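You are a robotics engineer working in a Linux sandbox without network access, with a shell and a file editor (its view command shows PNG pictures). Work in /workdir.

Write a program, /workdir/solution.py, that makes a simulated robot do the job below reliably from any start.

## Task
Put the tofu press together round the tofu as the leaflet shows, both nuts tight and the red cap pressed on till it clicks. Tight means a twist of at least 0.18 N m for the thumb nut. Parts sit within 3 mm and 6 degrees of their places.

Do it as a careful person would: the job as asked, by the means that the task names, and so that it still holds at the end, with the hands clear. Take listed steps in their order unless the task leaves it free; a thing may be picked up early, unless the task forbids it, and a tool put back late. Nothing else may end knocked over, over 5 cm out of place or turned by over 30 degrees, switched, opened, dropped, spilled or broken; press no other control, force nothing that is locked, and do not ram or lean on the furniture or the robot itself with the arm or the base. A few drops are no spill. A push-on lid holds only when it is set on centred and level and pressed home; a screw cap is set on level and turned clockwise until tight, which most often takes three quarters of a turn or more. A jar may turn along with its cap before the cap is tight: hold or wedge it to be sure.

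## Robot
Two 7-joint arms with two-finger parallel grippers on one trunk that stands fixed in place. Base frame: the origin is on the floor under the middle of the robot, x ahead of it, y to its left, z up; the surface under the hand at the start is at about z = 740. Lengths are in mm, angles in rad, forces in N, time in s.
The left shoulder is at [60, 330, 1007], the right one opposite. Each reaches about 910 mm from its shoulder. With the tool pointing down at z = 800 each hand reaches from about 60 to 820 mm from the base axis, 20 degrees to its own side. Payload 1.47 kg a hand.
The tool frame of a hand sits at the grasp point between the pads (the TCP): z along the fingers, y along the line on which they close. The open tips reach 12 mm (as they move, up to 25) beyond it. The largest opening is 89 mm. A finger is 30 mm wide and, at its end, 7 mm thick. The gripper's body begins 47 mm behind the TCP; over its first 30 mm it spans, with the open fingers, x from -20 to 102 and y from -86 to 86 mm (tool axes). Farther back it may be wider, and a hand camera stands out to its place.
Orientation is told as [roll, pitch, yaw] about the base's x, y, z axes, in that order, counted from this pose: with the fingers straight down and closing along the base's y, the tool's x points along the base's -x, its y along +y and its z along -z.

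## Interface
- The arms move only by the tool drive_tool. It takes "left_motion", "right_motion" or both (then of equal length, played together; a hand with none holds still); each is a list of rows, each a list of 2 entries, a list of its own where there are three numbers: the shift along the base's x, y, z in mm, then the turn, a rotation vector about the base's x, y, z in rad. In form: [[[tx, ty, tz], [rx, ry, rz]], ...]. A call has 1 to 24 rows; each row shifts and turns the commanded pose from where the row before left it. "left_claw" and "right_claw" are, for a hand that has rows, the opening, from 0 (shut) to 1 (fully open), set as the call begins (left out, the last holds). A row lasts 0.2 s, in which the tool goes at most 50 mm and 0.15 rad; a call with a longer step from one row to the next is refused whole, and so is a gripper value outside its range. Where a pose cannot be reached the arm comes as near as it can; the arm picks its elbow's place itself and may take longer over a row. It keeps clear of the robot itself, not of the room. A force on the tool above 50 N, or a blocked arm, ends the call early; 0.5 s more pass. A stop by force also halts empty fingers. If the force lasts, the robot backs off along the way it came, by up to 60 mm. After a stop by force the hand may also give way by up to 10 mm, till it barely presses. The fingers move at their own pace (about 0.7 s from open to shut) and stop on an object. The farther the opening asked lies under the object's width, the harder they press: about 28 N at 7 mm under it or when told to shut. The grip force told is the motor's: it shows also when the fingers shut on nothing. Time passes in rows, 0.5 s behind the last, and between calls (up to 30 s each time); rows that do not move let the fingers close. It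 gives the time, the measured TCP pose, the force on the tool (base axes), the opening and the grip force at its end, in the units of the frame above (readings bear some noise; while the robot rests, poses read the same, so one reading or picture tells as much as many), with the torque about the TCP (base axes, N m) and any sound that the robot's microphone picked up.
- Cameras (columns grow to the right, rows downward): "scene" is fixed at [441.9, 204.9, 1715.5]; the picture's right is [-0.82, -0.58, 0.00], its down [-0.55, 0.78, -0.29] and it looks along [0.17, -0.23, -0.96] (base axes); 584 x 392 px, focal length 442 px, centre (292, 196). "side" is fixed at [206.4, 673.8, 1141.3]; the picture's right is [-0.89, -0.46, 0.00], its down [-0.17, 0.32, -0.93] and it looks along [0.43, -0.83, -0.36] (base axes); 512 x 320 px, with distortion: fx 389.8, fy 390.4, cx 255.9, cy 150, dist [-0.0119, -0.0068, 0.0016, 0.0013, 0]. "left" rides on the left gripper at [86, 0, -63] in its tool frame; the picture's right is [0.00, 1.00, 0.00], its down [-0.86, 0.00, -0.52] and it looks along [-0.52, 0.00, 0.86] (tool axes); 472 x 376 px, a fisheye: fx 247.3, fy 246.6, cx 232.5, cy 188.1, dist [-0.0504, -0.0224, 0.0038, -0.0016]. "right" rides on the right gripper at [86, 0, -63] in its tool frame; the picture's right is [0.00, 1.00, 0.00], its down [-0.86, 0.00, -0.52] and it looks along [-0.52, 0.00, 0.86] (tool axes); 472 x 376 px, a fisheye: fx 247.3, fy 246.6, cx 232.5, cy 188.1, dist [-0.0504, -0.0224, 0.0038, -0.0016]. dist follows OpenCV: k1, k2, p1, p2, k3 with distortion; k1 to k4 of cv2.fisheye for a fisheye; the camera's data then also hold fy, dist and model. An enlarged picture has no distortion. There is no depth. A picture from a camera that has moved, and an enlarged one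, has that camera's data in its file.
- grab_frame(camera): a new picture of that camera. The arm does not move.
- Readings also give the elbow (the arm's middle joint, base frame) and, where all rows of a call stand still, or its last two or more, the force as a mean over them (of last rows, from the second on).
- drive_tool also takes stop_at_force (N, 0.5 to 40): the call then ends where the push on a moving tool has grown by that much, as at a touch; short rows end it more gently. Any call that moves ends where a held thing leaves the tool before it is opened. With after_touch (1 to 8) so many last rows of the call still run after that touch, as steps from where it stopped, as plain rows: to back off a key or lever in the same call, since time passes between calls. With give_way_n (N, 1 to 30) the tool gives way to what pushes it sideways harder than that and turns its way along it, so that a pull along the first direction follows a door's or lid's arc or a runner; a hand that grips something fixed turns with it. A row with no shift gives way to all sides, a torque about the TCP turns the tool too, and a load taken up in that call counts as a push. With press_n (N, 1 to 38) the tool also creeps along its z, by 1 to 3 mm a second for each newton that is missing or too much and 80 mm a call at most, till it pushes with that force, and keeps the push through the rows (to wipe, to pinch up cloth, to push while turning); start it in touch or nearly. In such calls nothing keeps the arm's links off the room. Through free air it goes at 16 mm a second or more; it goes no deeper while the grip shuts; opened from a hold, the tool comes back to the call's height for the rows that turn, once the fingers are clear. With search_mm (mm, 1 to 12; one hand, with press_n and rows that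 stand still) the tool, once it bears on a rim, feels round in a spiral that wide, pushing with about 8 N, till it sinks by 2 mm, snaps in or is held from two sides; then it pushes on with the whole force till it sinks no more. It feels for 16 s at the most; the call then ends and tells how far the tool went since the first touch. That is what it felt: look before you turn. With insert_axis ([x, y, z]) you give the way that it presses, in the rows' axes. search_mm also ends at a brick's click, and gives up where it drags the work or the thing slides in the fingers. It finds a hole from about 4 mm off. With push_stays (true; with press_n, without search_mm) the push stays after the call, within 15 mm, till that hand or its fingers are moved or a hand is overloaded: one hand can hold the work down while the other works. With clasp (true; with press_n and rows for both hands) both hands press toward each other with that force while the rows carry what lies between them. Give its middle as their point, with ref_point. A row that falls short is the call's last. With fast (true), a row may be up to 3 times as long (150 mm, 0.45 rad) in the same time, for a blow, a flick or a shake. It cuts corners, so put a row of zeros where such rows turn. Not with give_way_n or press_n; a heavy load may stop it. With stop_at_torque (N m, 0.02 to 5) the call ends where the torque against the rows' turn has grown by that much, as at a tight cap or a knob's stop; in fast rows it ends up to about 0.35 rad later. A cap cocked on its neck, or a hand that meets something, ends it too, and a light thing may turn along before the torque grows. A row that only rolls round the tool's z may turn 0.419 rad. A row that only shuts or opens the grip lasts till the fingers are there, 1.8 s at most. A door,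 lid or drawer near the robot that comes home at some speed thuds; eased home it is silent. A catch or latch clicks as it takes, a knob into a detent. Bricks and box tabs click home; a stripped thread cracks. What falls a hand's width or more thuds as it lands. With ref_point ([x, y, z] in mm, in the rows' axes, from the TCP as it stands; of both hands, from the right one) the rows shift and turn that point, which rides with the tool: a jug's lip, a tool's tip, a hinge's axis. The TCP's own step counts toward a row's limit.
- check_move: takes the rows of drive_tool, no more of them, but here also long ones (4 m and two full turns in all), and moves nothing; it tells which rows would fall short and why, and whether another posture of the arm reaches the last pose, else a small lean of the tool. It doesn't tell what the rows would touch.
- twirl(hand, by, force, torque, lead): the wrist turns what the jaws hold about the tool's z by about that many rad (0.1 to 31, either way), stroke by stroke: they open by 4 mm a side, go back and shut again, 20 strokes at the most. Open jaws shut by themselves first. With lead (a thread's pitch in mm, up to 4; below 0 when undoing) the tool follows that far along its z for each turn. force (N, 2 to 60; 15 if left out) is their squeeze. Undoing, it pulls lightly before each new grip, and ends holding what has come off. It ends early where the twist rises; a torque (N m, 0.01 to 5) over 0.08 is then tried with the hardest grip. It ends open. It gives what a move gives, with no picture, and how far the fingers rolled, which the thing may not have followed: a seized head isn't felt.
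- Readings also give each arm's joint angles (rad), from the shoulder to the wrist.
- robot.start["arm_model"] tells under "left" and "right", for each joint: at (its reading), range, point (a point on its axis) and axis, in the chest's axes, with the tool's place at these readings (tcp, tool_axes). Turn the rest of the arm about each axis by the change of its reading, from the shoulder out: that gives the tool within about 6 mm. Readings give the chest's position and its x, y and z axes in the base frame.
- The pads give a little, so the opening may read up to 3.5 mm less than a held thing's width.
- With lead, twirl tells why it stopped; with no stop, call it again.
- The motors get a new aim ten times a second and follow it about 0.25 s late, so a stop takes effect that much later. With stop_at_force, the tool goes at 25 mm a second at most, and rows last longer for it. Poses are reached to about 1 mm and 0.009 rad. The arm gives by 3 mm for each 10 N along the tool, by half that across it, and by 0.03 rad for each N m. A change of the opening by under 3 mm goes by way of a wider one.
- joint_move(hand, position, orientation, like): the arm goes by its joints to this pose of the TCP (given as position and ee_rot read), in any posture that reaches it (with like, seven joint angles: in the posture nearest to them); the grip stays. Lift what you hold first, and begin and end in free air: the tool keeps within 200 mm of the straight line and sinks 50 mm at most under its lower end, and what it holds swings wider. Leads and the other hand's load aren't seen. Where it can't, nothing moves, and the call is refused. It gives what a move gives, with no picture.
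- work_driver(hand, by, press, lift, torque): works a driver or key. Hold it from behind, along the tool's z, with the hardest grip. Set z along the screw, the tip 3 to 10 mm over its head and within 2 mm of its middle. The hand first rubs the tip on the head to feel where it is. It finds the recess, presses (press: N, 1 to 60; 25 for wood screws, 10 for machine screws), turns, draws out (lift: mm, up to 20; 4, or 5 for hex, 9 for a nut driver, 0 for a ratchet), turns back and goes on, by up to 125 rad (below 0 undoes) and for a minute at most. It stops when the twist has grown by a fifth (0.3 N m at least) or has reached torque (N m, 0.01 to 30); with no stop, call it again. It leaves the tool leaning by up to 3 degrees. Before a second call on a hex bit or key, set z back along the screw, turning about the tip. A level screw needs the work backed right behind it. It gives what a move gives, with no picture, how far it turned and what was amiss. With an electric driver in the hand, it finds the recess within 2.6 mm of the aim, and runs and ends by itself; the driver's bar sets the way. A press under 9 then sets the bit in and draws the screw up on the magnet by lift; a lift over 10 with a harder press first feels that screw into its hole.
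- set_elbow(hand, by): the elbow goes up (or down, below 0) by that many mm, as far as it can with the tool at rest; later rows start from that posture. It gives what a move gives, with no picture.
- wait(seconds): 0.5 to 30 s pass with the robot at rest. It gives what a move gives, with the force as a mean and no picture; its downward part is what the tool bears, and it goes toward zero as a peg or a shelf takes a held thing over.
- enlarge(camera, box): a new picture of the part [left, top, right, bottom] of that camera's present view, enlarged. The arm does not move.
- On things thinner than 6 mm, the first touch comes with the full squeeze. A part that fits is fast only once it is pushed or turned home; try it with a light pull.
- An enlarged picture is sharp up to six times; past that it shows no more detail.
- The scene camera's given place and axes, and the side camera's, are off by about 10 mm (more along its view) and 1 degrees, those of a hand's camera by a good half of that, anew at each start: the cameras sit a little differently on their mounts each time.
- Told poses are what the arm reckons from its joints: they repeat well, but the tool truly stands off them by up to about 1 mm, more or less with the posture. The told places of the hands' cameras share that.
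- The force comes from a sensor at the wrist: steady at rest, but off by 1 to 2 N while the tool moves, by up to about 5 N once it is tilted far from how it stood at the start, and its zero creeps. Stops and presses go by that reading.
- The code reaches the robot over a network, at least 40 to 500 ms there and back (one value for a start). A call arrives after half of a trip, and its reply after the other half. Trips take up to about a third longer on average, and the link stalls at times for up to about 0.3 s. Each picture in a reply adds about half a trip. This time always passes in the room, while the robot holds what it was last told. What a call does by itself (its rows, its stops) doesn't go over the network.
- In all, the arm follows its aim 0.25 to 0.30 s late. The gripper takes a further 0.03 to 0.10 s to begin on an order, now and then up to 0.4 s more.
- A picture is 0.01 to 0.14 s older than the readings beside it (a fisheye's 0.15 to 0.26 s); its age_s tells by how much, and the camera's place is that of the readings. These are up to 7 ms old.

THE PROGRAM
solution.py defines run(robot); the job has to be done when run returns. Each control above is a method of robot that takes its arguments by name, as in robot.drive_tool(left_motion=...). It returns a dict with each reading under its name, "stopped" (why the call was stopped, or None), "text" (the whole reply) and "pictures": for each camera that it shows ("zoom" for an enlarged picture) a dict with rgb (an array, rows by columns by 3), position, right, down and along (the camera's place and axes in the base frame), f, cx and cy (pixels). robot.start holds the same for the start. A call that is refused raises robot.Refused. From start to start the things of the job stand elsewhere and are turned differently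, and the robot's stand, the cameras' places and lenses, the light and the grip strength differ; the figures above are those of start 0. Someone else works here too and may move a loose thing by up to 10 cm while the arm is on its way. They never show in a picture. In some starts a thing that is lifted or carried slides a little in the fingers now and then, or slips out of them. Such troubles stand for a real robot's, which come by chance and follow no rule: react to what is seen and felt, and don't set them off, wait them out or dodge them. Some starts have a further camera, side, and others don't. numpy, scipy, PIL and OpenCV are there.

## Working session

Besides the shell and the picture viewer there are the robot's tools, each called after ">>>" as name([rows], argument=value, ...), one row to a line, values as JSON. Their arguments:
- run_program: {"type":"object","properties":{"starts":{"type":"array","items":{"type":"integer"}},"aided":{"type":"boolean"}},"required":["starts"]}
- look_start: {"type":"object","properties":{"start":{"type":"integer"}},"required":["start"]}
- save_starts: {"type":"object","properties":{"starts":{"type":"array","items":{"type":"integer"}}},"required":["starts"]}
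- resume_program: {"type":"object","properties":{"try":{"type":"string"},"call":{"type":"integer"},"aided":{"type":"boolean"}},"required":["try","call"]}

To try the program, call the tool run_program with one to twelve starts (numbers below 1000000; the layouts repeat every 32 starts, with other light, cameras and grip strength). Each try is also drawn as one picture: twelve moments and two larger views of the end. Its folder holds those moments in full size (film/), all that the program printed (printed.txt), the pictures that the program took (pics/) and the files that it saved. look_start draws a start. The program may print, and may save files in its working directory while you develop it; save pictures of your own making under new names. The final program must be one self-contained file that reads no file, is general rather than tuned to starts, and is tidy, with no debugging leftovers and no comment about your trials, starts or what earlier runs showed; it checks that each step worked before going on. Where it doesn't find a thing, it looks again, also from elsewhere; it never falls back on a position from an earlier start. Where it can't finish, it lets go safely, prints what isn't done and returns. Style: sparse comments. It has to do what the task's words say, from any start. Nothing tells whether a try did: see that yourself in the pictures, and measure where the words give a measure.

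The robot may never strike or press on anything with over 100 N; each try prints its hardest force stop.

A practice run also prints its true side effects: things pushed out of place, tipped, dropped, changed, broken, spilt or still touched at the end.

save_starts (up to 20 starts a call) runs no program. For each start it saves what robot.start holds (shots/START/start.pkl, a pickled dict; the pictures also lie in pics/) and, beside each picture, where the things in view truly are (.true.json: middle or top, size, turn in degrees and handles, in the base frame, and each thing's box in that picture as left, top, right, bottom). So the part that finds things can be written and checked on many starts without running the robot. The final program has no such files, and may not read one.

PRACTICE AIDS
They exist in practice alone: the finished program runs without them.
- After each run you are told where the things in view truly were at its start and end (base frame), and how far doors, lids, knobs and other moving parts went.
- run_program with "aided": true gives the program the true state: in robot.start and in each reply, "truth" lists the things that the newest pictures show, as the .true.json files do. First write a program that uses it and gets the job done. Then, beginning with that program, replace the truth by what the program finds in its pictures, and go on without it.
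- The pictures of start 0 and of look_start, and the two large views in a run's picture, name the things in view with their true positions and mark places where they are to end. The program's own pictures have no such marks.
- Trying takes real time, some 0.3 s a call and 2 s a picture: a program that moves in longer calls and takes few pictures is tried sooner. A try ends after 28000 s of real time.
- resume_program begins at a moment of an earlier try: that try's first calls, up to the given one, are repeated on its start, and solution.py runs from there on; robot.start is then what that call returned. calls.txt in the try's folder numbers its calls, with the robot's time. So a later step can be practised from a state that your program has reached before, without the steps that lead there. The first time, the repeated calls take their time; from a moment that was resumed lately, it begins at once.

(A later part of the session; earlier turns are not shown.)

```bash
cd /workdir && cat src/f_plan.py; cat t/debug.py; cat t/ed.py; cat t/summ.py; cat t/short.py; cat t/tr.sh
```

```text
# ---------------------------------------------------------------- planning

LIFT = 25.0
CRUISE = TABLE + 185


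@dataclass(eq=False)
class Grasp:
    cost: float
    hold: np.ndarray    # the tool in the part's frame
    shut: np.ndarray    # the same, once the fingers have turned the part square
    width: float
    opening: float
    depth: float        # how far the fingers go in from clear over the part
    tilt: float
    square: bool        # the pads lie flat on the part
    rest: np.ndarray    # how the part is put down on the table
    tips: bool          # whether that tips it over


def lets_go(tool, width):
    """Whether the hand can open at this pose over a table at height 0."""
    return (tool[2, 2] < -0.55 and hand_bodies(round(width + 12))[1].lowest(tool) > 12
            and all(hand_bodies(round(w))[0].lowest(tool) > 1.5 for w in (width, width + 12)))


@functools.lru_cache(None)
def grasps(kind, stance):
    """Ways to take a part, the plainest first. A leaning hand reaches farther."""
    lying = kind.resting(frame(rotvec=np.radians(stance.turn)))
    small, tumbled = kind.period < PI, stance.tip is not None
    all_round = small and abs(lying[2, 2]) > 0.5
    signs = (1, -1)[:tumbled * (1 + (kind.two_faced or stance.turn == OVER))]
    tipped = [kind.resting(frame(rotvec=sign * np.radians(stance.tip)) @ lying) for sign in signs]
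    slants = np.array([0, -1, 1, -2, 2]) * DEG
    skews = 12 * slants[:1 if tumbled else {NUT: 3, CAP: 1}.get(kind, 5)]
    styles = [(roll, skew, 7 if small else 18, 0) for roll in 7.5 * slants for skew in skews]
    styles += [(0, 0, 18, 0)] if small else [(0, 0, 7, 0), (0, 0, 7, 1)]
    found = []
    for turn in np.arange(0, 6.28, max(kind.period, PI / 8) if all_round else PI / 2):
        posed = lying if all_round else flat(0, 0, 0, turn) @ lying
        spun = flat(0, 0, 0, turn * all_round)
        *others, box = sorted(apply(posed, kind.body.corners), key=lambda box: box[:, 2].max())
        (length, width, _), middle, top = np.ptp(box, axis=0), box.mean(0), box[:, 2].max()
        if width > 70:
            continue
        ledge = max([0] + [other[:, 2].max() for other in others if other[:, 2].max() < stance.grip])
        for slide, tilt, (roll, skew, spare, shallow) in itertools.product(
                np.linspace(-1, 1, 5) * min(kind.slide, length / 2), np.arange(-30, 56, 5 if small else 10) * DEG, styles):
            rise, end, sin, cos = abs(math.sin(roll)), tip(width), math.sin(tilt), math.cos(tilt)
            opening = min(width + spare + (9 if small else 32) * abs(skew) + (top - stance.grip) * rise, WIDEST)
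            low = max(stance.grip, shallow * (top - 7), ledge + 1.5 + (opening / 2 + 7) * rise - (end - tip(opening)) * cos)
            back = end * sin if tumbled else math.copysign(max(0, end * abs(sin) - 16 * cos + 2), tilt)
            hand = frame(rotvec=(roll, 0, 0)) @ tool_pose((-back, 0, (low - top) / 2 + end * cos + 16 * abs(sin)),
                                                          PI, (0, -tilt, 0))
            hold, shut = (inv(posed) @ flat(middle[0] + slide, middle[1], (top + low) / 2, s) @ hand for s in (skew, 0))
            aside, _, ahead = apply(inv(shut), kind.body.centre) * (small and (tumbled or slide != 0))
            if low + width / 2 * rise > top - 3 or abs(aside) > 11 or ahead > end + 1:
                continue
            rest = next((pose for pose in tipped if lets_go(pose @ shut, width)), lying)
            cost = (max(abs(tilt), tilt_of(rest @ shut @ DOWN)) + (3 - 2.5 * tumbled) * abs(roll) + 4 * abs(skew)
                    + abs(slide) / 80 + (18 - spare) / 50 + 0.4 * shallow + max(0, ahead - end + 3) / 15
                    + 1.5 * (tumbled and rest is lying))
            found.append(Grasp(cost, spun @ hold, spun @ shut, width, opening, (top - low + 7) / cos, tilt,
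                               roll == skew == 0, rest @ inv(spun), rest is not lying))
    return sorted(found, key=lambda grasp: grasp.cost)


class Planner:
    def __init__(self, table):
        self.table = table

    def strain(self, arm, pose, width, part, lift=LIFT):
        """How awkward a pose is; infinite if it is out of reach or too tight."""
        room = self.table.room(arm, pose, width, part) if pose[2, 2] < -0.5 and arm.reaches(pose, lift) else 0
        return math.inf if room < 8 else max(0, 20 - room) / 20 + max(0, 15 - arm.slack(pose)) / 100

    def picks(self, part, to_seat):
        """(arm, grasp, seat) for taking a part, the best first; the seat is turned to suit the grasp."""
        kind, options, best = part.kind, [], math.inf
        stance, steepest = kind.stance(part.pose)[0], {NUT: 0.0, CAP: 0.4}.get(kind, 0.6)
        for grasp, arm in itertools.product(grasps(kind, stance), self.table.arms):
            if grasp.cost > best + 0.4:
                break
            if to_seat and (stance.tip or not grasp.square or abs(grasp.tilt) > steepest):
                continue
            pick = part.pose @ grasp.hold
            cost = grasp.cost + self.strain(arm, pick, grasp.opening, part)
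            if (cost == math.inf or kind.body.gap(hand_bodies(round(grasp.opening))[1], grasp.hold) < 6
                    or self.table.room(arm, pick @ frame((0, 0, -grasp.depth)), grasp.opening, part) < 8):
                continue
            cost += 0.06 * abs(arm.winding(pick) - arm.winding(arm.pose)) + norm((pick - arm.pose)[:2, 3]) / 1500
            for turn in np.arange(0, 6.28, max(kind.period, PI / 4)) if to_seat else [0]:
                seat, extra = part.seat @ flat(0, 0, 0, turn), 0
                if to_seat:
                    place = self.table.base.pose @ seat @ grasp.hold
                    extra = self.strain(arm, raised(place, 6), grasp.width + 12, part, part.entry + 18)
                    extra += 0.05 * abs(arm.winding(place) - arm.winding(pick))
                    if kind is NUT and abs(arm.winding(place) - 3.05 - 2.25 * arm.side) > 0.4:
                        continue
                if extra < math.inf:
                    options.append((cost + extra, arm, grasp, seat if to_seat else None))
                    best = min(best, cost + extra)
        return [option[1:] for option in sorted(options, key=lambda option: option[0])]

    def free_places(self, arm, rest, avoid):
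        """Tool poses that lay the held part on a free spot of the table, handy for both arms."""
        body, tips = arm.load.kind.body, arm.grasp.tips
        tool = arm.load.kind.resting(rest) @ inv(arm.held)
        tool = raised(tool, max(0, 1.6 - min(hand_bodies(round(arm.width + more))[0].lowest(tool) for more in (0, 12))))
        here, home = arm.pose[:2, 3], self.table.base.pose[:2, 3]
        yaw = swing_and_yaw(arm.pose)[1] - swing_and_yaw(tool)[1]

        def detour(spot):
            handy = min(other.slack(other.upright((*spot, TABLE + 60), PI)) for other in self.table.arms)
            return norm(spot - here) + 0.5 * norm(spot - home) + 500 * (handy < 20)

        spots = sorted(np.mgrid[340 + 64 * tips:661:32, -320:321:32].reshape(2, -1).T, key=detour)
        for margin, place, turn in itertools.product((40, 22), spots, sorted(np.arange(-6, 6) * PI / 6, key=abs)):
            goal = flat(*place, TABLE, yaw + turn) @ tool
            pose = goal @ arm.held
            gap = min([self.table.gap(body, pose)] + [BASE.body.gap(body, inv(base) @ pose) for base in avoid])
            if gap > margin * (1 + 0.6 * tips) and self.strain(arm, goal, arm.width + 12, arm.load) < 0.2 + 0.4 * tips:
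                yield goal

    def outlook(self, arm, place, winding):
        """A free pose from which the hand's camera sees a place."""
        pose = arm.drawn_in(arm.upright((*place[:2], TABLE + 200), winding) @ frame((40, 0, 0)))
        while self.table.room(arm, pose, arm.width) < 20 or norm((pose[:3, 3] - arm.shoulder)[:2]) < 200:
            pose = arm.drawn_in(shifted(pose, (math.copysign(10, 450 - pose[0, 3]), 0, 4)))
        return pose

    def low_course(self, arm, goal):
        """The course from which a load would fall least far: round what stands between rather than over it."""
        cell = 4
        skyline, outline = self.table.skyline(cell, 16), apply(arm.held, arm.load.kind.body.points)

        def risk(course):
            cells = ((np.array([apply(pose, outline)[:, :2] for pose in course]) + (0, 1000)) / cell).round().astype(int)
            heights = skyline[cells[..., 0], cells[..., 1]].max(1)
            steps = norm(np.diff(cells, axis=0), axis=2).mean(1)
            return (12 + np.maximum(heights[:-1], heights[1:])) @ steps + 10 * heights.max()

        courses = [arm.course(goal)]
        for heading in yaw_of(self.table.base.pose) + np.arange(8) * PI / 4:
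            gate = shifted(goal, apply(flat(0, 0, 0, heading), (130, 0, 0)))
            straight = arm.course(gate)
            for swerve in (0, -70, 70, -140, 140):
                via = shifted(straight[len(straight) // 2], swerve * unit(np.cross(UP, (gate - arm.pose)[:3, 3])))
                if all(arm.reaches(p) and p[0, 3] > 340 and abs(p[1, 3]) < 420 for p in (via, gate)):
                    courses.append(arm.course(via) + arm.course(gate, via)[1:] + arm.course(goal, gate)[1:])
        return min(courses, key=risk)

    def way(self, arm, goal):
        """Poses that lead to the goal clear of all that stands between. A load stays as low as it can."""
        course = self.low_course(arm, goal) if arm.load else arm.course(goal)
        lowest = min(arm.pose[2, 3], goal[2, 3])
        if not arm.load and len(course) > 3:
            lowest = max(lowest, CRUISE)

        def at(pose, z):
            return arm.drawn_in(raised(pose, z - pose[2, 3]))

        def free(pose):
            if arm.load:
                body, placed = arm.load.kind.body, pose @ arm.held
                if min(self.table.gap(body, placed), body.lowest(placed) - TABLE) < 14:
                    return False
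            return self.table.room(arm, pose, arm.width) > 20

        levels = np.arange(lowest, TABLE + 340, 10)
        heights = [next((z for z in levels if free(at(pose, z))), TABLE + 340) for pose in course[:-1]]
        heights = np.array([max(arm.pose[2, 3], heights[0]), *heights[1:], goal[2, 3]])
        heights = np.minimum(np.maximum.accumulate(heights), np.maximum.accumulate(heights[::-1])[::-1])
        heights = [heights[max(i - 1, 0):i + 2].max() for i in range(len(course))]
        return ([at(arm.pose, z) for z in np.arange(arm.pose[2, 3] + 40, heights[0], 40)]
                + [at(pose, z) for pose, z in zip(course, heights)]
                + [at(goal, z) for z in np.arange(goal[2, 3] + 40, heights[-1], 40)[::-1]] + [goal])

    def workable(self, base, spare=0.0):
        """Whether an upright hand gets over each stud, and the base is well on the table."""
        return apply(base, BASE.body.points)[:, 0].min() > 300 and all(
            max(arm.slack(arm.upright(apply(base, (*post, STUD_TOP + 55)), PI)) for arm in self.table.arms) > spare
            for post in POSTS)

    def pulls(self, wedged):
        """(parts in the way, post, shift, poses passed) for drawing the base within reach and off a wedged part."""
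        base, options = self.table.base, []
        around = self.table.standing(base, *self.table.on_base())

        def gap(pose, thing):
            return BASE.body.gap(thing.kind.body, inv(pose) @ thing.pose)

        for post, heading in itertools.product(POSTS, np.arange(0, 6.28, PI / 12)):
            step, trailing, passed = 10 * np.array([math.cos(heading), math.sin(heading), 0]), base.pose, []
            for count in range(1, 26):
                # The base moves somewhere between going straight and trailing freely behind its post.
                held = apply(trailing, (*post, 0))
                lever = held - trailing[:3, 3]
                trailing = shifted(turned(trailing, np.cross(lever, step) / (lever @ lever + 90 ** 2), held), step)
                passed += [shifted(base.pose, count * step), trailing]
                if all(self.workable(pose, 8) and (not wedged or gap(pose, wedged) > 35) for pose in passed[-2:]):
                    in_way = [thing for thing in around
                              if min(gap(pose, thing) for pose in passed) < min(18, gap(base.pose, thing) - 3)]
                    if all(thing in self.table.parts and thing is not wedged for thing in in_way):
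                        cost = 10 * count + 200 * len(in_way) + 150 * differ(BASE, base.pose, trailing)[1]
                        options.append((cost, in_way, post, count * step, passed))
                    break
        return [option[1:] for option in sorted(options, key=lambda option: option[0])]

    def post_holds(self, post, shift):
        """(arm, tool pose) for taking a post of the base under its thread."""
        base = self.table.base
        for tilt, arm, winding in itertools.product(np.arange(0, 51, 10) * DEG, self.table.arms,
                                                    PI + np.array([0, 0.4, -0.4, 0.8, -0.8, 1.6, -1.6])):
            point = apply(base.pose, (*post, 100))
            pose = arm.upright(point, winding) @ frame(rotvec=(0, tilt, 0)) @ frame((0, 0, -14))
            if (BASE.body.gap(hand_bodies(36)[1], inv(base.pose) @ pose) > 8 and self.strain(arm, pose, 36, base, 50) < 0.3
                    and arm.reaches(shifted(pose, shift), 50)
                    and self.table.room(arm, shifted(pose, shift), 36, base, *self.table.on_base()) > 14):
                yield arm, pose


# ======== debug appendix
import pickle, time, traceback
np.set_printoptions(precision=2, suppress=True, linewidth=170)
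_N = {'press base': BASE, 'drain grid': GRID, 'firm tofu block': TOFU, 'tofu mould': MOULD, 'press plate': PLATE, 'cross bar': BAR, 'thumb nut': NUT, 'spout cap': CAP, 'tofu dish': DISH}
class _D: t = 0; n = 0; truth = []; job = None; log = None; pics = 0; last = {}; t0 = time.time(); quiet = False
def _p(*a):
    _D.log.write(f"[{_D.n} {_D.t:.0f}s] " + ' '.join(str(x) for x in a) + '\n'); _D.log.flush()
class _Robot:
    def __init__(s, r): s.r = r; s.start = r.start; s.Refused = r.Refused
    def __getattr__(s, name):
        def call(**k):
            try: r = getattr(s.r, name)(**k)
            except s.r.Refused as e: _p('REFUSED', name, e); raise
            finally: _D.n += 1
            _D.t = r.get('time_s', _D.t)
            if name == 'enlarge':
                _D.truth = r.get('truth') or []; _D.pic = r['pictures']['zoom']
            elif name == 'check_move':
                if any('fall short' in x for x in r): _p('check', r['text'][:260].replace('\n', ' '))
            else:
                h = k.get('hand') or ('left' if 'left_motion' in k else 'right')
                o = {a: round(b * (WIDEST if 'claw' in a else 1), 1) for a, b in k.items() if 'motion' not in a and isinstance(b, (int, float))}
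                extra = [l[:170] for l in r['text'].split('\n') if l and not l.startswith(('left_', 'right_', 'chest', 'time_s', 'stopped')) and 'joints allow' not in l]
                rows = np.array(k.get(h + '_motion', np.zeros((1, 2, 3))))
                _p('  .', h[0], len(rows) if name == 'drive_tool' else name, rows[:, 0].sum(0).round(1), o or '', r[h + '_position'], 'F', r[h + '_wrist_force'], 'M', r[h + '_moment'][2], 'w', r[h + '_width'], r[h + '_grasp_force'], 'j7', r[h + '_joint angles'][6], 'el', np.array(r[h + '_joint angles'][:6]), (r['stopped'] or '')[:45], *extra)
            return r
        return call
def _wrap(cls, name, before=None, after=None):
    f = getattr(cls, name)
    def g(*a, **k):
        if before: before(*a, **k)
        r = f(*a, **k)
        if after: after(r, *a, **k)
        return r
    setattr(cls, name, g)
def _looked(v, table, cam, box=None):
    _D.pics += 1
    pickle.dump(dict(pic=_D.pic, cam=cam.name, corr=cam.correction, mount=cam.mount, wood=cam.wood, clear=np.packbits(v.clear), truth=_D.truth, n=_D.n,
                     arms=[(a.pose, a.width, a.load and a.load.kind.name, a.held) for a in table.arms], cams=[(c.correction, c.calibrated, c.wood) for c in (table.scene, *(a.camera for a in table.arms))],
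                     things=[(t.kind.name, t.pose, t.mounted) for t in (table.leaflet, table.base, table.dish, *table.parts)]), open(f'v{_D.pics:03d}.pkl', 'wb'))
    _p('look', cam.name, f'v{_D.pics:03d}')
    for t in _D.truth:
        key = t['name']; c = np.array(t['centre']); old = _D.last.setdefault(key, [])
        if all(norm(c - o) > 3 for o in old[-(2 if 'nut' in key else 1):]):
            if len(old) > ('nut' in key): _p('   moved', key, c, t['yaw'], t['tilt'])
            if 'nut' in key and len(old) >= 2:
                keep = [o for o in old[-2:] if any(u['name'] == key and norm(o - u['centre']) < 3 for u in _D.truth)]
                old += keep[:1] or old[-2:-1]
            old.append(c)
_wrap(Table, 'look', after=_looked)
def _err(kind, p):
    c = apply(p, (0, 0, kind.body.corners[..., 2].max() / 2))
    ts = [t for t in _D.truth if _N.get(t['name']) is kind]
    if not ts: return ''
    t = min(ts, key=lambda t: norm(t['centre'] - c))
    return f"err {(c - t['centre']).round(1)} {wrap(yaw_of(p) - (t['yaw'] + 22.5 * (kind is NUT)) * DEG, kind.period) / DEG:.1f} tilt {tilt_of(p) / DEG:.0f}/{t['tilt']}"
_fit = fit
def fit(views, shape, guesses, *a, **k):
    q, p = _fit(views, shape, guesses, *a, **k)
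    kind = next(x for x in (*_N.values(), LEAFLET) if x.shape is shape)
    if q > 0: _p('   fit', kind.name, f'{q:.2f}', p[:3, 3].round(1), f'{yaw_of(p) / DEG:.1f}', (p[:2, 2] / DEG).round(1), 'd', (p - guesses[0])[:3, 3].round(1), _err(kind, p))
    return q, p
_gather = gather
def gather(views, kind, near):
    m = _gather(views, kind, near); _p('GATHER', kind.name, f'v{_D.pics:03d}', np.round(near).tolist(), None if m is None else m.round(1).tolist(), '' if m is None else _err(kind, frame(m - kind.body.centre))); return m
_wrap(Table, 'make_out', after=lambda r, s, v, part, m: _p('MADE_OUT', part.kind.name, f'v{_D.pics:03d}', m.round(1).tolist(), r and (part.kind.stance(part.pose)[0].turn, part.pose[:3, 3].round(1), _err(part.kind, part.pose))))
for _m in ('calibrate', 'search', 'inspect', 'take', 'lay_down', 'draw_base', 'make_room', 'move_aside', 'check_stack', 'insert', 'screw_down', 'tighten', 'verify', 'mount', 'clear_hands'):
    _wrap(Job, _m, before=lambda s, *a, _m=_m, **k: _p('==' if _m == 'mount' else '--', _m, *[x.kind.name if isinstance(x, Thing) else x.name for x in a if isinstance(x, (Thing, Arm))], f'real {time.time() - _D.t0:.0f} cpu {time.process_time():.0f}'))
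_wrap(Job, 'choose', after=lambda r, *a: _p('chose', r[0].name, f'tilt {r[1].tilt / DEG:.0f} cost {r[1].cost:.2f} open {r[1].opening:.0f}', 'tips' if r[1].tips else 'relay' if r[2] is None else ''))
_wrap(Setback, '__init__', before=lambda s, m: _p('!! SETBACK', m))
_run = run
def run(robot):
    _D.log = open('trace.txt', 'w')
    try: _run(_Robot(robot))
    except Exception: print(traceback.format_exc())
    print(f'calls {_D.n} pictures {_D.pics} sim {_D.t:.0f} real {time.time() - _D.t0:.0f} cpu {time.process_time():.0f}')
def sub(f,a,b,n=1):
    p='/workdir/'+f;s=open(p).read()
    assert s.count(a)>=1,(f,a)
    assert n!=1 or s.count(a)==1,(f,a,s.count(a))
    open(p,'w').write(s.replace(a,b))
def between(f,a,b,new):
    p='/workdir/'+f;s=open(p).read();i=s.index(a);j=s.index(b,i+len(a)) if b else len(s)
    open(p,'w').write(s[:i]+new+s[j:])
import re,glob,sys,numpy as np
np.set_printoptions(precision=1,suppress=True,linewidth=200)
for d in sorted(glob.glob('/workdir/runs/%03d_*'%int(sys.argv[1])),key=lambda d:int(d.split('start')[1])):
    L=open(d+'/trace.txt').read().split('\n');J=[];tw=[];cur=None;ins={};part=None;F=0;heard=set()
    for l in L:
        m=re.search(r'\. ([lr]) .* F \[([^\]]*)\] M (\S+) w (\S+) (\S+) j7 (\S+) el \[([^\]]*)\](.*)',l)
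        if '== mount' in l: part=l.split()[4]
        if '-- tighten' in l: cur=[];tw.append(cur)
        elif '-- ' in l: cur=None
        if '-- insert' in l: ins.setdefault(part,0);inins=True
        elif '-- ' in l: inins=False
        if m:
            J.append(np.r_[np.array(m.group(7).split(),float),float(m.group(6))]);F=max(F,np.linalg.norm(eval(m.group(2))))
            if cur is not None: cur.append(float(m.group(3)))
            if 'heard' in m.group(8): heard.add(part+':'+m.group(8).split('heard')[1][1:22].strip())
        if 'fit base' in l and inins: ins[part]+=1
    J=np.array(J)
    print(d.split('start')[1],'lean %.2f j3 %.1f j7 %.2f F %.0f'%(abs(np.sin(J[:,1])*np.sin(J[:,2]))[8:].max(),abs(J[8:,2]).max(),abs(J[:,6]).max(),F),'leant',sum('leant' in l for l in L),'jm',sum('joint_move' in l for l in L),'elb',sum('set_elbow' in l for l in L),'tw',[round(float(np.convolve(t,np.ones(3)/3).max()),2) for t in tw],{k:v for k,v in ins.items() if v>1+(k=='nut')},*sorted(heard))
import re,glob,sys,numpy as np,collections
res=collections.defaultdict(list)
for r in sys.argv[1:]:
  for d in sorted(glob.glob('/workdir/runs/%03d_*'%int(r))):
    part=None;ins=False;z=None;cur=None
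    for l in open(d+'/trace.txt'):
        if '== mount' in l: part=l.split()[4]
        if '-- insert' in l: ins=True;cur=[];res[part].append(cur)
        elif '-- ' in l: ins=False
        m=re.search(r'\. [lr] \d+ \[([^\]]*)\] (.*?)\[([^\]]*)\] F',l)
        if m:
            p=eval(m.group(3));f=re.search(r"force': (\d+)",m.group(2))
            if ins and f and int(f.group(1))<12:
                goal=z+float(m.group(1).split()[2])+4;cur.append(('' if f.group(1)=='3' else '>')+'%.1f'%(p[2]-goal))
            z=p[2]
for k,v in res.items(): print(k,' | '.join(' '.join(c) for c in v if c));print()
#!/bin/bash
# tr.sh RUN.START from to
d=$(ls -d /workdir/runs/$(printf %03d ${1%.*})_start${1#*.})
awk -F'[][ ]' -v a=$2 -v b=$3 '$2>=a && $2<=b' $d/trace.txt | sed 's/ el \[[^]]*\]//; s/{.stop_at_force.: /f/; s/{.stop_at_torque.: /t/; s/{.[a-z]*_claw.: /claw /; s/stopped in row/STOP/; s/ (.* hand): the \(force\|torque\)[a-z ]\{0,12\}//' | grep -v "look\|leaflet\|dish" | cut -c1-170
```

```bash
cd /workdir && grep -n "== mount\|SETBACK" runs/021_start38/trace.txt | head -8; awk '/== mount cap/{f=1} /== mount grid/{exit} f' runs/021_start38/trace.txt | grep -n "insert" ; awk '/-- insert/{f=1} /== mount grid/{exit} f' runs/021_start38/trace.txt | sed 's/ el \[[^]]*\]//' | cut -c1-260 | head -70
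```

```text
69:[35 52s] == mount cap real 101 cpu 11
104:[59 123s] !! SETBACK the cap did not click
119:[70 142s] == mount cap real 290 cpu 41
191:[111 253s] == mount grid real 449 cpu 90
233:[139 292s] == mount tofu real 497 cpu 95
278:[169 332s] == mount mould real 545 cpu 98
321:[198 382s] == mount plate real 600 cpu 102
361:[223 418s] == mount bar real 647 cpu 106
21:[48 100s] -- insert right real 234 cpu 39
102:[98 234s] -- insert left real 422 cpu 89
[48 100s] -- insert right real 234 cpu 39
[49 104s]   . r 6 [ 25.  169.2   0. ]  [702.0, -241.2, 795.5] F [0.1, 0.1, -0.2] M -0.01 w 19.9 16.6 j7 1.414 
[50 107s]   . r 6 [-55.3 191.3   0.4]  [647.4, -49.2, 797.2] F [-0.1, 0.2, 0.0] M 0.0 w 19.9 16.7 j7 1.004 
[51 108s]   . r 5 [-93.4 -16.5  36.7]  [553.8, -66.0, 833.1] F [0.2, 0.3, 0.2] M 0.01 w 19.9 16.4 j7 0.778 
[52 110s]   . r 4 [-19.7 -25.3   0.8]  [534.4, -91.0, 834.1] F [0.0, 0.2, 0.0] M 0.0 w 19.9 16.9 j7 0.749 
[53 110s] look right v023
[53 110s]    moved spout cap [535. -91. 813.] 10.0 0
[53 110s]    fit cap 1.00 [535.4 -91.2 803.2] 97.2 [-0.4  0. ] d [-0.1 -0.   0. ] err [ 0.4 -0.2  0.2] -2.8 tilt 0/0
[54 110s] look right v024
[54 110s]    fit base 0.95 [ 545.8 -160.5  740.2] 142.2 [ 0. -0.] d [ 0.8 -0.1  0.2] err [0.8 0.5 0.7] 0.2 tilt 0/0
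[55 112s]   . r 3 [  0.4  -0.4 -17. ]  [534.6, -91.9, 817.4] F [0.1, 0.5, 0.2] M 0.0 w 19.9 16.4 j7 0.744 
[56 113s]   . r 2 [ 0.1  0.2 -2.2]  [534.9, -91.6, 815.0] F [0.0, 0.2, 0.0] M 0.01 w 19.9 16.6 j7 0.745 
[57 116s]   . r 12 [  0.    0.  -17.9] {'stop_at_force': 3} [535.2, -91.4, 802.5] F [0.1, 0.1, 0.6] M 0.01 w 19.9 16.7 j7 0.747 stopped in row 10 (right hand): the force on 
[58 120s]   . r 19 [  0.   0. -18.] {'stop_at_force': 16} [536.0, -91.7, 796.4] F [1.7, 0.2, -0.3] M 0.01 w 19.9 17.3 j7 0.747 stopped in row 17 (right hand): the force on 
[59 123s]   . r 19 [  0.   0. -18.] {'stop_at_force': 22} [535.8, -91.6, 796.3] F [0.3, -0.5, 1.0] M 0.01 w 19.9 16.6 j7 0.752 stopped in row 13 (right hand): the force on 
[59 123s] !! SETBACK the cap did not click
[59 123s] -- clear_hands real 265 cpu 39
[60 125s]   . r 5 [ 0.  0. 20.] {'stop_at_force': 8} [534.5, -91.3, 816.3] F [-0.1, 0.3, 0.1] M 0.01 w 19.9 16.9 j7 0.744 
[61 125s] look scene v025
[61 125s]    moved spout cap [534. -91. 800.] 9.0 0
[61 125s] -- lay_down right real 270 cpu 40
[63 129s]   . r 8 [ 60.7  59.1 -27.4]  [595.3, -33.1, 788.4] F [-0.2, 0.0, 0.1] M 0.01 w 19.9 17.4 j7 0.365 
[64 132s]   . r 13 [  0.   0. -24.] {'stop_at_force': 2.5} [595.5, -32.2, 766.9] F [-0.4, -0.2, 0.6] M 0.0 w 19.9 16.9 j7 0.368 stopped in row 13 (right hand): the force on 
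[65 133s]   . r 1 [0. 0. 0.] {'right_claw': 31.9} [595.6, -32.1, 766.8] F [-0.2, 0.0, 0.1] M 0.01 w 31.9 0.1 j7 0.368 
[66 135s]   . r 5 [ 0.  0. 65.]  [595.1, -32.3, 831.6] F [0.0, 0.3, 0.1] M 0.01 w 31.9 0.0 j7 0.354 
[67 138s]   . r 12 [-177.1 -220.7   93.4]  [418.0, -253.1, 925.0] F [-0.3, 0.2, 0.2] M 0.0 w 31.9 0.1 j7 0.452 
[68 140s]   . r 4 [-78.7 -98.    0. ]  [339.1, -350.3, 924.6] F [-0.2, 0.5, 0.3] M -0.01 w 31.9 0.2 j7 0.449 
[69 142s]   . r 6 [-39.1 -49.8  82.5]  [300.4, -400.8, 1007.6] F [-0.2, 0.4, 0.1] M 0.01 w 31.9 0.1 j7 0.428 
[70 142s] look scene v026
[70 142s]    moved spout cap [595. -33. 750.] 38.0 0
[70 142s] == mount cap real 290 cpu 41
[70 142s] -- check_stack real 296 cpu 47
[70 142s] -- take cap real 296 cpu 47
[70 142s] -- calibrate left real 326 cpu 69
[71 172s]   . l 4 [ 22.9 -62.3 -67.9]  [322.5, 337.2, 940.3] F [0.8, -0.4, 0.3] M -0.01 w 88.8 0.0 j7 -1.948 
[72 173s]   . l 3 [ 34.7 -93.1  -0.3]  [357.3, 243.8, 939.4] F [0.8, -0.9, 0.1] M -0.01 w 88.8 0.0 j7 -1.939 
[73 176s]   . l 5 [  57.1 -155.4    0.6]  [415.0, 90.3, 939.7] F [0.5, -0.9, -0.1] M -0.01 w 88.8 0.1 j7 -1.99 
[74 179s]   . l 11 [  90.8 -251.2    0.3]  [504.9, -162.8, 940.6] F [0.2, -0.3, -0.2] M -0.02 w 88.8 0.0 j7 -2.199 
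[75 179s] look left v027
[75 179s]    fit base 0.83 [ 550.9 -161.1  739.3] 141.5 [-1.  -0.3] d [ 2.4  0.3 -0.7] err [ 5.8 -0.5 -0.2] -0.5 tilt 1/0
[75 179s]    fit base 0.82 [ 550.9 -161.1  739.2] 141.5 [-1.  -0.4] d [ 0.1  0.1 -0.2] err [ 5.8 -0.5 -0.3] -0.5 tilt 1/0
[75 179s]    fit base 0.62 [ 551.9 -161.6  738.6] -38.3 [-1.  -0.7] d [ 1.  -0.5 -0.7] err [ 6.7 -1.4 -0.9] 179.7 tilt 1/0
[76 184s]   . l 13 [ 14.9 -23.1  -0.6]  [520.2, -186.7, 939.5] F [0.2, -0.6, -0.1] M -0.02 w 88.8 0.1 j7 -1.115 
[77 184s] look left v028
[77 184s]    fit base 0.93 [ 548.1 -155.4  741.7] 141.8 [-0.  -0.7] d [1.  3.1 1.7] err [4.  4.7 2.2] -0.2 tilt 1/0
[78 188s]   . l 13 [25.2 24.5  0.5]  [545.3, -162.0, 939.9] F [0.3, -0.4, -0.4] M -0.02 w 88.8 0.1 j7 -0.056 
[79 188s] look left v029
[79 188s]    fit base 0.92 [ 541.6 -154.1  741.9] 141.9 [ 0.5 -0.4] d [-0.1 -0.9  1.9] err [-1.9  6.4  2.3] -0.1 tilt 1/0
[79 188s]    fit base 0.93 [ 541.6 -154.1  741.8] 141.9 [ 0.5 -0.4] d [-0.   0.  -0.1] err [-1.9  6.4  2.3] -0.1 tilt 1/0
[79 188s]    fit base 0.50 [ 542.4 -154.7  741.7] -38.1 [-0.1 -1.5] d [ 0.8 -0.5 -0.2] err [-1.7  4.5  2.1] 179.9 tilt 2/0
[80 193s]   . l 13 [25.2 26.2  0.1]  [571.0, -135.7, 940.8] F [0.5, -0.7, -0.1] M -0.01 w 88.8 0.0 j7 1.005 
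[81 193s] look left v030
[81 193s]    fit base 0.66 [ 537.4 -159.4  743. ] -38.0 [-0.4  0.8] d [3.8 3.6 3. ] err [-7.   2.5  3.5] 180.0 tilt 1/0
[81 193s]    fit base 0.65 [ 537.5 -159.4  743.3] -38.0 [-0.5  0.9] d [ 0.1 -0.   0.2] err [-7.1  2.7  3.8] 180.0 tilt 1/0
[81 193s]    fit base 0.92 [ 537.5 -159.6  742.3] 141.9 [0.3 0.2] d [ 0.1 -0.3 -0.7] err [-6.1  1.6  2.8] -0.1 tilt 0/0
[82 197s]   . l 13 [-21.1  15.   -0.8]  [550.5, -120.4, 940.1] F [1.0, -0.5, 0.1] M -0.02 w 88.8 0.0 j7 2.08 
[83 197s] look left v031
[83 197s]    fit base 0.67 [ 540.8 -165.2  742.4] -38.3 [0.1 0. ] d [4.3 1.9 2.4] err [-3.1 -4.2  2.9] 179.7 tilt 0/0
[83 197s]    fit base 0.68 [ 540.8 -165.2  742.4] -38.3 [ 0. -0.] d [-0.  0.  0.] err [-3.2 -4.2  2.9] 179.7 tilt 0/0
[83 197s]    fit base 0.90 [ 540.8 -165.2  742.4] 141.7 [0.1 0.2] d [ 0.  -0.  -0.1] err [-3.  -3.9  2.9] -0.3 tilt 0/0
[84 197s] chose left tilt 0 cost 0.00 open 38 
[85 200s]   . l set_elbow [0. 0. 0.] {'by': 200} [549.8, -120.5, 940.1] F [0.7, -0.8, 0.0] M -0.01 w 88.8 0.1 j7 2.133  left hand out of reach, approached as far as the arm can: row 1
[86 206s]   . l 24 [ 32.7  61.7 -15.1]  [582.3, -58.3, 924.1] F [0.2, -0.7, 0.2] M -0.01 w 88.8 0.1 j7 -0.836 
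[87 209s]   . l 14 [ 13.9  26.8 -78. ]  [596.9, -31.3, 847.0] F [0.9, -0.8, 0.1] M -0.01 w 88.8 0.1 j7 -2.075 
[88 211s]   . l 1 [0. 0. 0.] {'left_claw': 38.0} [596.6, -31.1, 846.5] F [0.6, -0.5, -0.1] M -0.02 w 37.9 0.0 j7 -2.075 
[89 211s] look left v032
[89 211s]    fit cap 0.89 [594.8 -31.8 740. ] 122.2 [-0.  0.] d [-1.6  0.3 -0. ] err [-0.2  1.2 -0. ] -0.2 tilt 0/0
[89 211s]    fit nut 0.96 [538.2   9.8 740.1] 32.6 [0. 0.] d [0.9 0.4 0.1] err [-0.8  0.8  0.1] 0.1 tilt 0/0
[89 211s]    fit base 0.88 [ 544.7 -160.1  740. ] 142.1 [0. 0.] d [ 0.7 -0.4  0. ] err [0.7 0.9 0.5] 0.1 tilt 0/0
[90 211s] chose left tilt 0 cost 0.00 open 38 
```

```bash
cd /workdir && grep -h "heard" runs/02[01]_*/trace.txt | sed 's/ el \[[^]]*\]//' | cut -c1-280 | head -50
```

```text
[69 130s]   . r 19 [  0.   0. -18.] {'stop_at_force': 16} [597.4, -80.5, 799.5] F [-0.3, 0.4, 0.7] M 0.01 w 19.5 24.6 j7 1.703 stopped in row 11 (right hand): the force on  heard: snap
[234 445s]   . l 19 [  0.   0. -18.] {'stop_at_force': 16} [684.3, 146.8, 799.9] F [-0.5, -0.7, 0.6] M -0.02 w 19.2 27.6 j7 2.302 stopped in row 14 (left hand): the force on t heard: snap
[97 151s]   . r 19 [  0.   0. -18.] {'stop_at_force': 16} [535.0, 29.2, 801.4] F [-0.2, -0.7, 0.0] M -0.01 w 20.0 18.0 j7 -1.152 stopped in row 12 (right hand): the force on  heard: snap
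[83 132s]   . r 19 [  0.   0. -18.] {'stop_at_force': 22} [715.9, -121.9, 798.1] F [-13.6, -2.4, 26.9] M -0.02 w 19.9 16.1 j7 -0.878  heard: snap
[61 106s]   . r 19 [  0.   0. -18.] {'stop_at_force': 16} [453.1, -11.0, 799.1] F [-0.6, 0.5, 0.9] M 0.03 w 19.2 17.9 j7 -1.564 stopped in row 11 (right hand): the force on  heard: snap
[116 213s]   . r 19 [  0.   0. -18.] {'stop_at_force': 16} [649.1, -144.9, 799.3] F [3.3, 1.8, 0.5] M -0.02 w 19.6 27.8 j7 -0.475 stopped in row 18 (right hand): the force on  heard: snap
[117 185s]   . r 19 [  0.   0. -18.] {'stop_at_force': 16} [660.1, -189.1, 798.4] F [-7.3, -1.8, 12.1] M 0.04 w 20.0 16.4 j7 1.248  heard: snap
[66 102s]   . r 19 [  0.   0. -18.] {'stop_at_force': 16} [519.0, -157.8, 795.8] F [0.1, 0.3, 0.9] M 0.01 w 19.6 18.2 j7 2.36 stopped in row 16 (right hand): the force on  heard: snap
[72 121s]   . r 19 [  0.   0. -18.] {'stop_at_force': 16} [642.8, -87.6, 799.9] F [0.1, 0.2, 0.5] M -0.01 w 19.7 21.9 j7 0.182 stopped in row 11 (right hand): the force on  heard: snap
[58 125s]   . r 19 [  0.   0. -18.] {'stop_at_force': 16} [537.2, -91.2, 798.3] F [-3.4, -3.3, 9.0] M 0.02 w 19.1 16.2 j7 0.679  heard: snap
[62 109s]   . r 19 [  0.   0. -18.] {'stop_at_force': 16} [523.6, -61.2, 799.8] F [0.0, -0.4, 0.6] M -0.03 w 19.6 16.6 j7 2.52 stopped in row 19 (right hand): the force on  heard: snap
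[86 168s]   . r 19 [  0.   0. -18.] {'stop_at_force': 16} [668.5, 25.4, 800.0] F [0.0, -0.2, 1.0] M -0.02 w 19.5 28.2 j7 -1.489 stopped in row 12 (right hand): the force on  heard: snap
[161 268s]   . r 19 [  0.   0. -18.] {'stop_at_force': 16} [596.4, -79.9, 799.8] F [0.7, 0.0, -0.2] M 0.03 w 19.3 24.4 j7 -2.555 stopped in row 13 (right hand): the force on  heard: snap
[113 199s]   . l 19 [  0.   0. -18.] {'stop_at_force': 16} [684.1, 146.8, 800.2] F [0.1, -0.3, 0.6] M -0.02 w 19.2 16.7 j7 2.311 stopped in row 15 (left hand): the force on t heard: snap
[89 160s]   . l 19 [  0.   0. -18.] {'stop_at_force': 16} [612.8, 60.3, 799.4] F [0.8, -0.2, 0.6] M -0.01 w 19.6 16.9 j7 0.37 stopped in row 15 (left hand): the force on t heard: snap
[66 114s]   . r 19 [  0.   0. -18.] {'stop_at_force': 16} [452.5, -11.8, 799.6] F [-0.4, 0.8, 1.4] M 0.01 w 20.0 27.9 j7 2.719 stopped in row 10 (right hand): the force on  heard: snap
[132 206s]   . r 19 [  0.   0. -18.] {'stop_at_force': 16} [643.4, -139.5, 799.5] F [1.1, -0.6, 1.1] M 0.02 w 19.5 28.4 j7 -0.63 stopped in row 14 (right hand): the force on  heard: snap
[86 144s]   . r 19 [  0.   0. -18.] {'stop_at_force': 16} [641.3, -87.6, 795.4] F [3.6, 2.7, -2.2] M -0.04 w 19.2 17.0 j7 0.209 stopped in row 18 (right hand): the force on  heard: snap
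[107 250s]   . l 19 [  0.   0. -18.] {'stop_at_force': 16} [536.4, -92.0, 795.3] F [2.9, -2.5, 0.1] M 0.01 w 19.7 16.3 j7 -2.52 stopped in row 19 (left hand): the force on t heard: snap
[108 178s]   . r 19 [  0.   0. -18.] {'stop_at_force': 16} [522.7, -61.2, 799.6] F [0.5, 0.2, 0.2] M -0.01 w 19.6 27.5 j7 0.688 stopped in row 10 (right hand): the force on  heard: snap
[94 143s]   . r 19 [  0.   0. -18.] {'stop_at_force': 16} [454.6, 69.8, 801.0] F [0.6, 0.0, -0.6] M 0.0 w 19.7 27.5 j7 0.553 stopped in row 9 (right hand): the force on t heard: snap
[77 168s]   . r 19 [  0.   0. -18.] {'stop_at_force': 16} [668.5, 25.5, 799.1] F [0.2, -0.1, 0.5] M 0.01 w 19.2 21.6 j7 -1.499 stopped in row 12 (right hand): the force on  heard: snap
[102 169s]   . r 19 [  0.   0. -18.] {'stop_at_force': 16} [533.8, 29.4, 802.0] F [0.3, 0.1, 0.4] M 0.0 w 19.5 27.7 j7 -1.121 stopped in row 13 (right hand): the force on  heard: snap
[89 171s]   . r 19 [  0.   0. -18.] {'stop_at_force': 16} [598.5, 22.6, 794.7] F [2.6, 1.2, -0.1] M -0.01 w 19.7 15.6 j7 -2.529 stopped in row 19 (right hand): the force on  heard: snap
```

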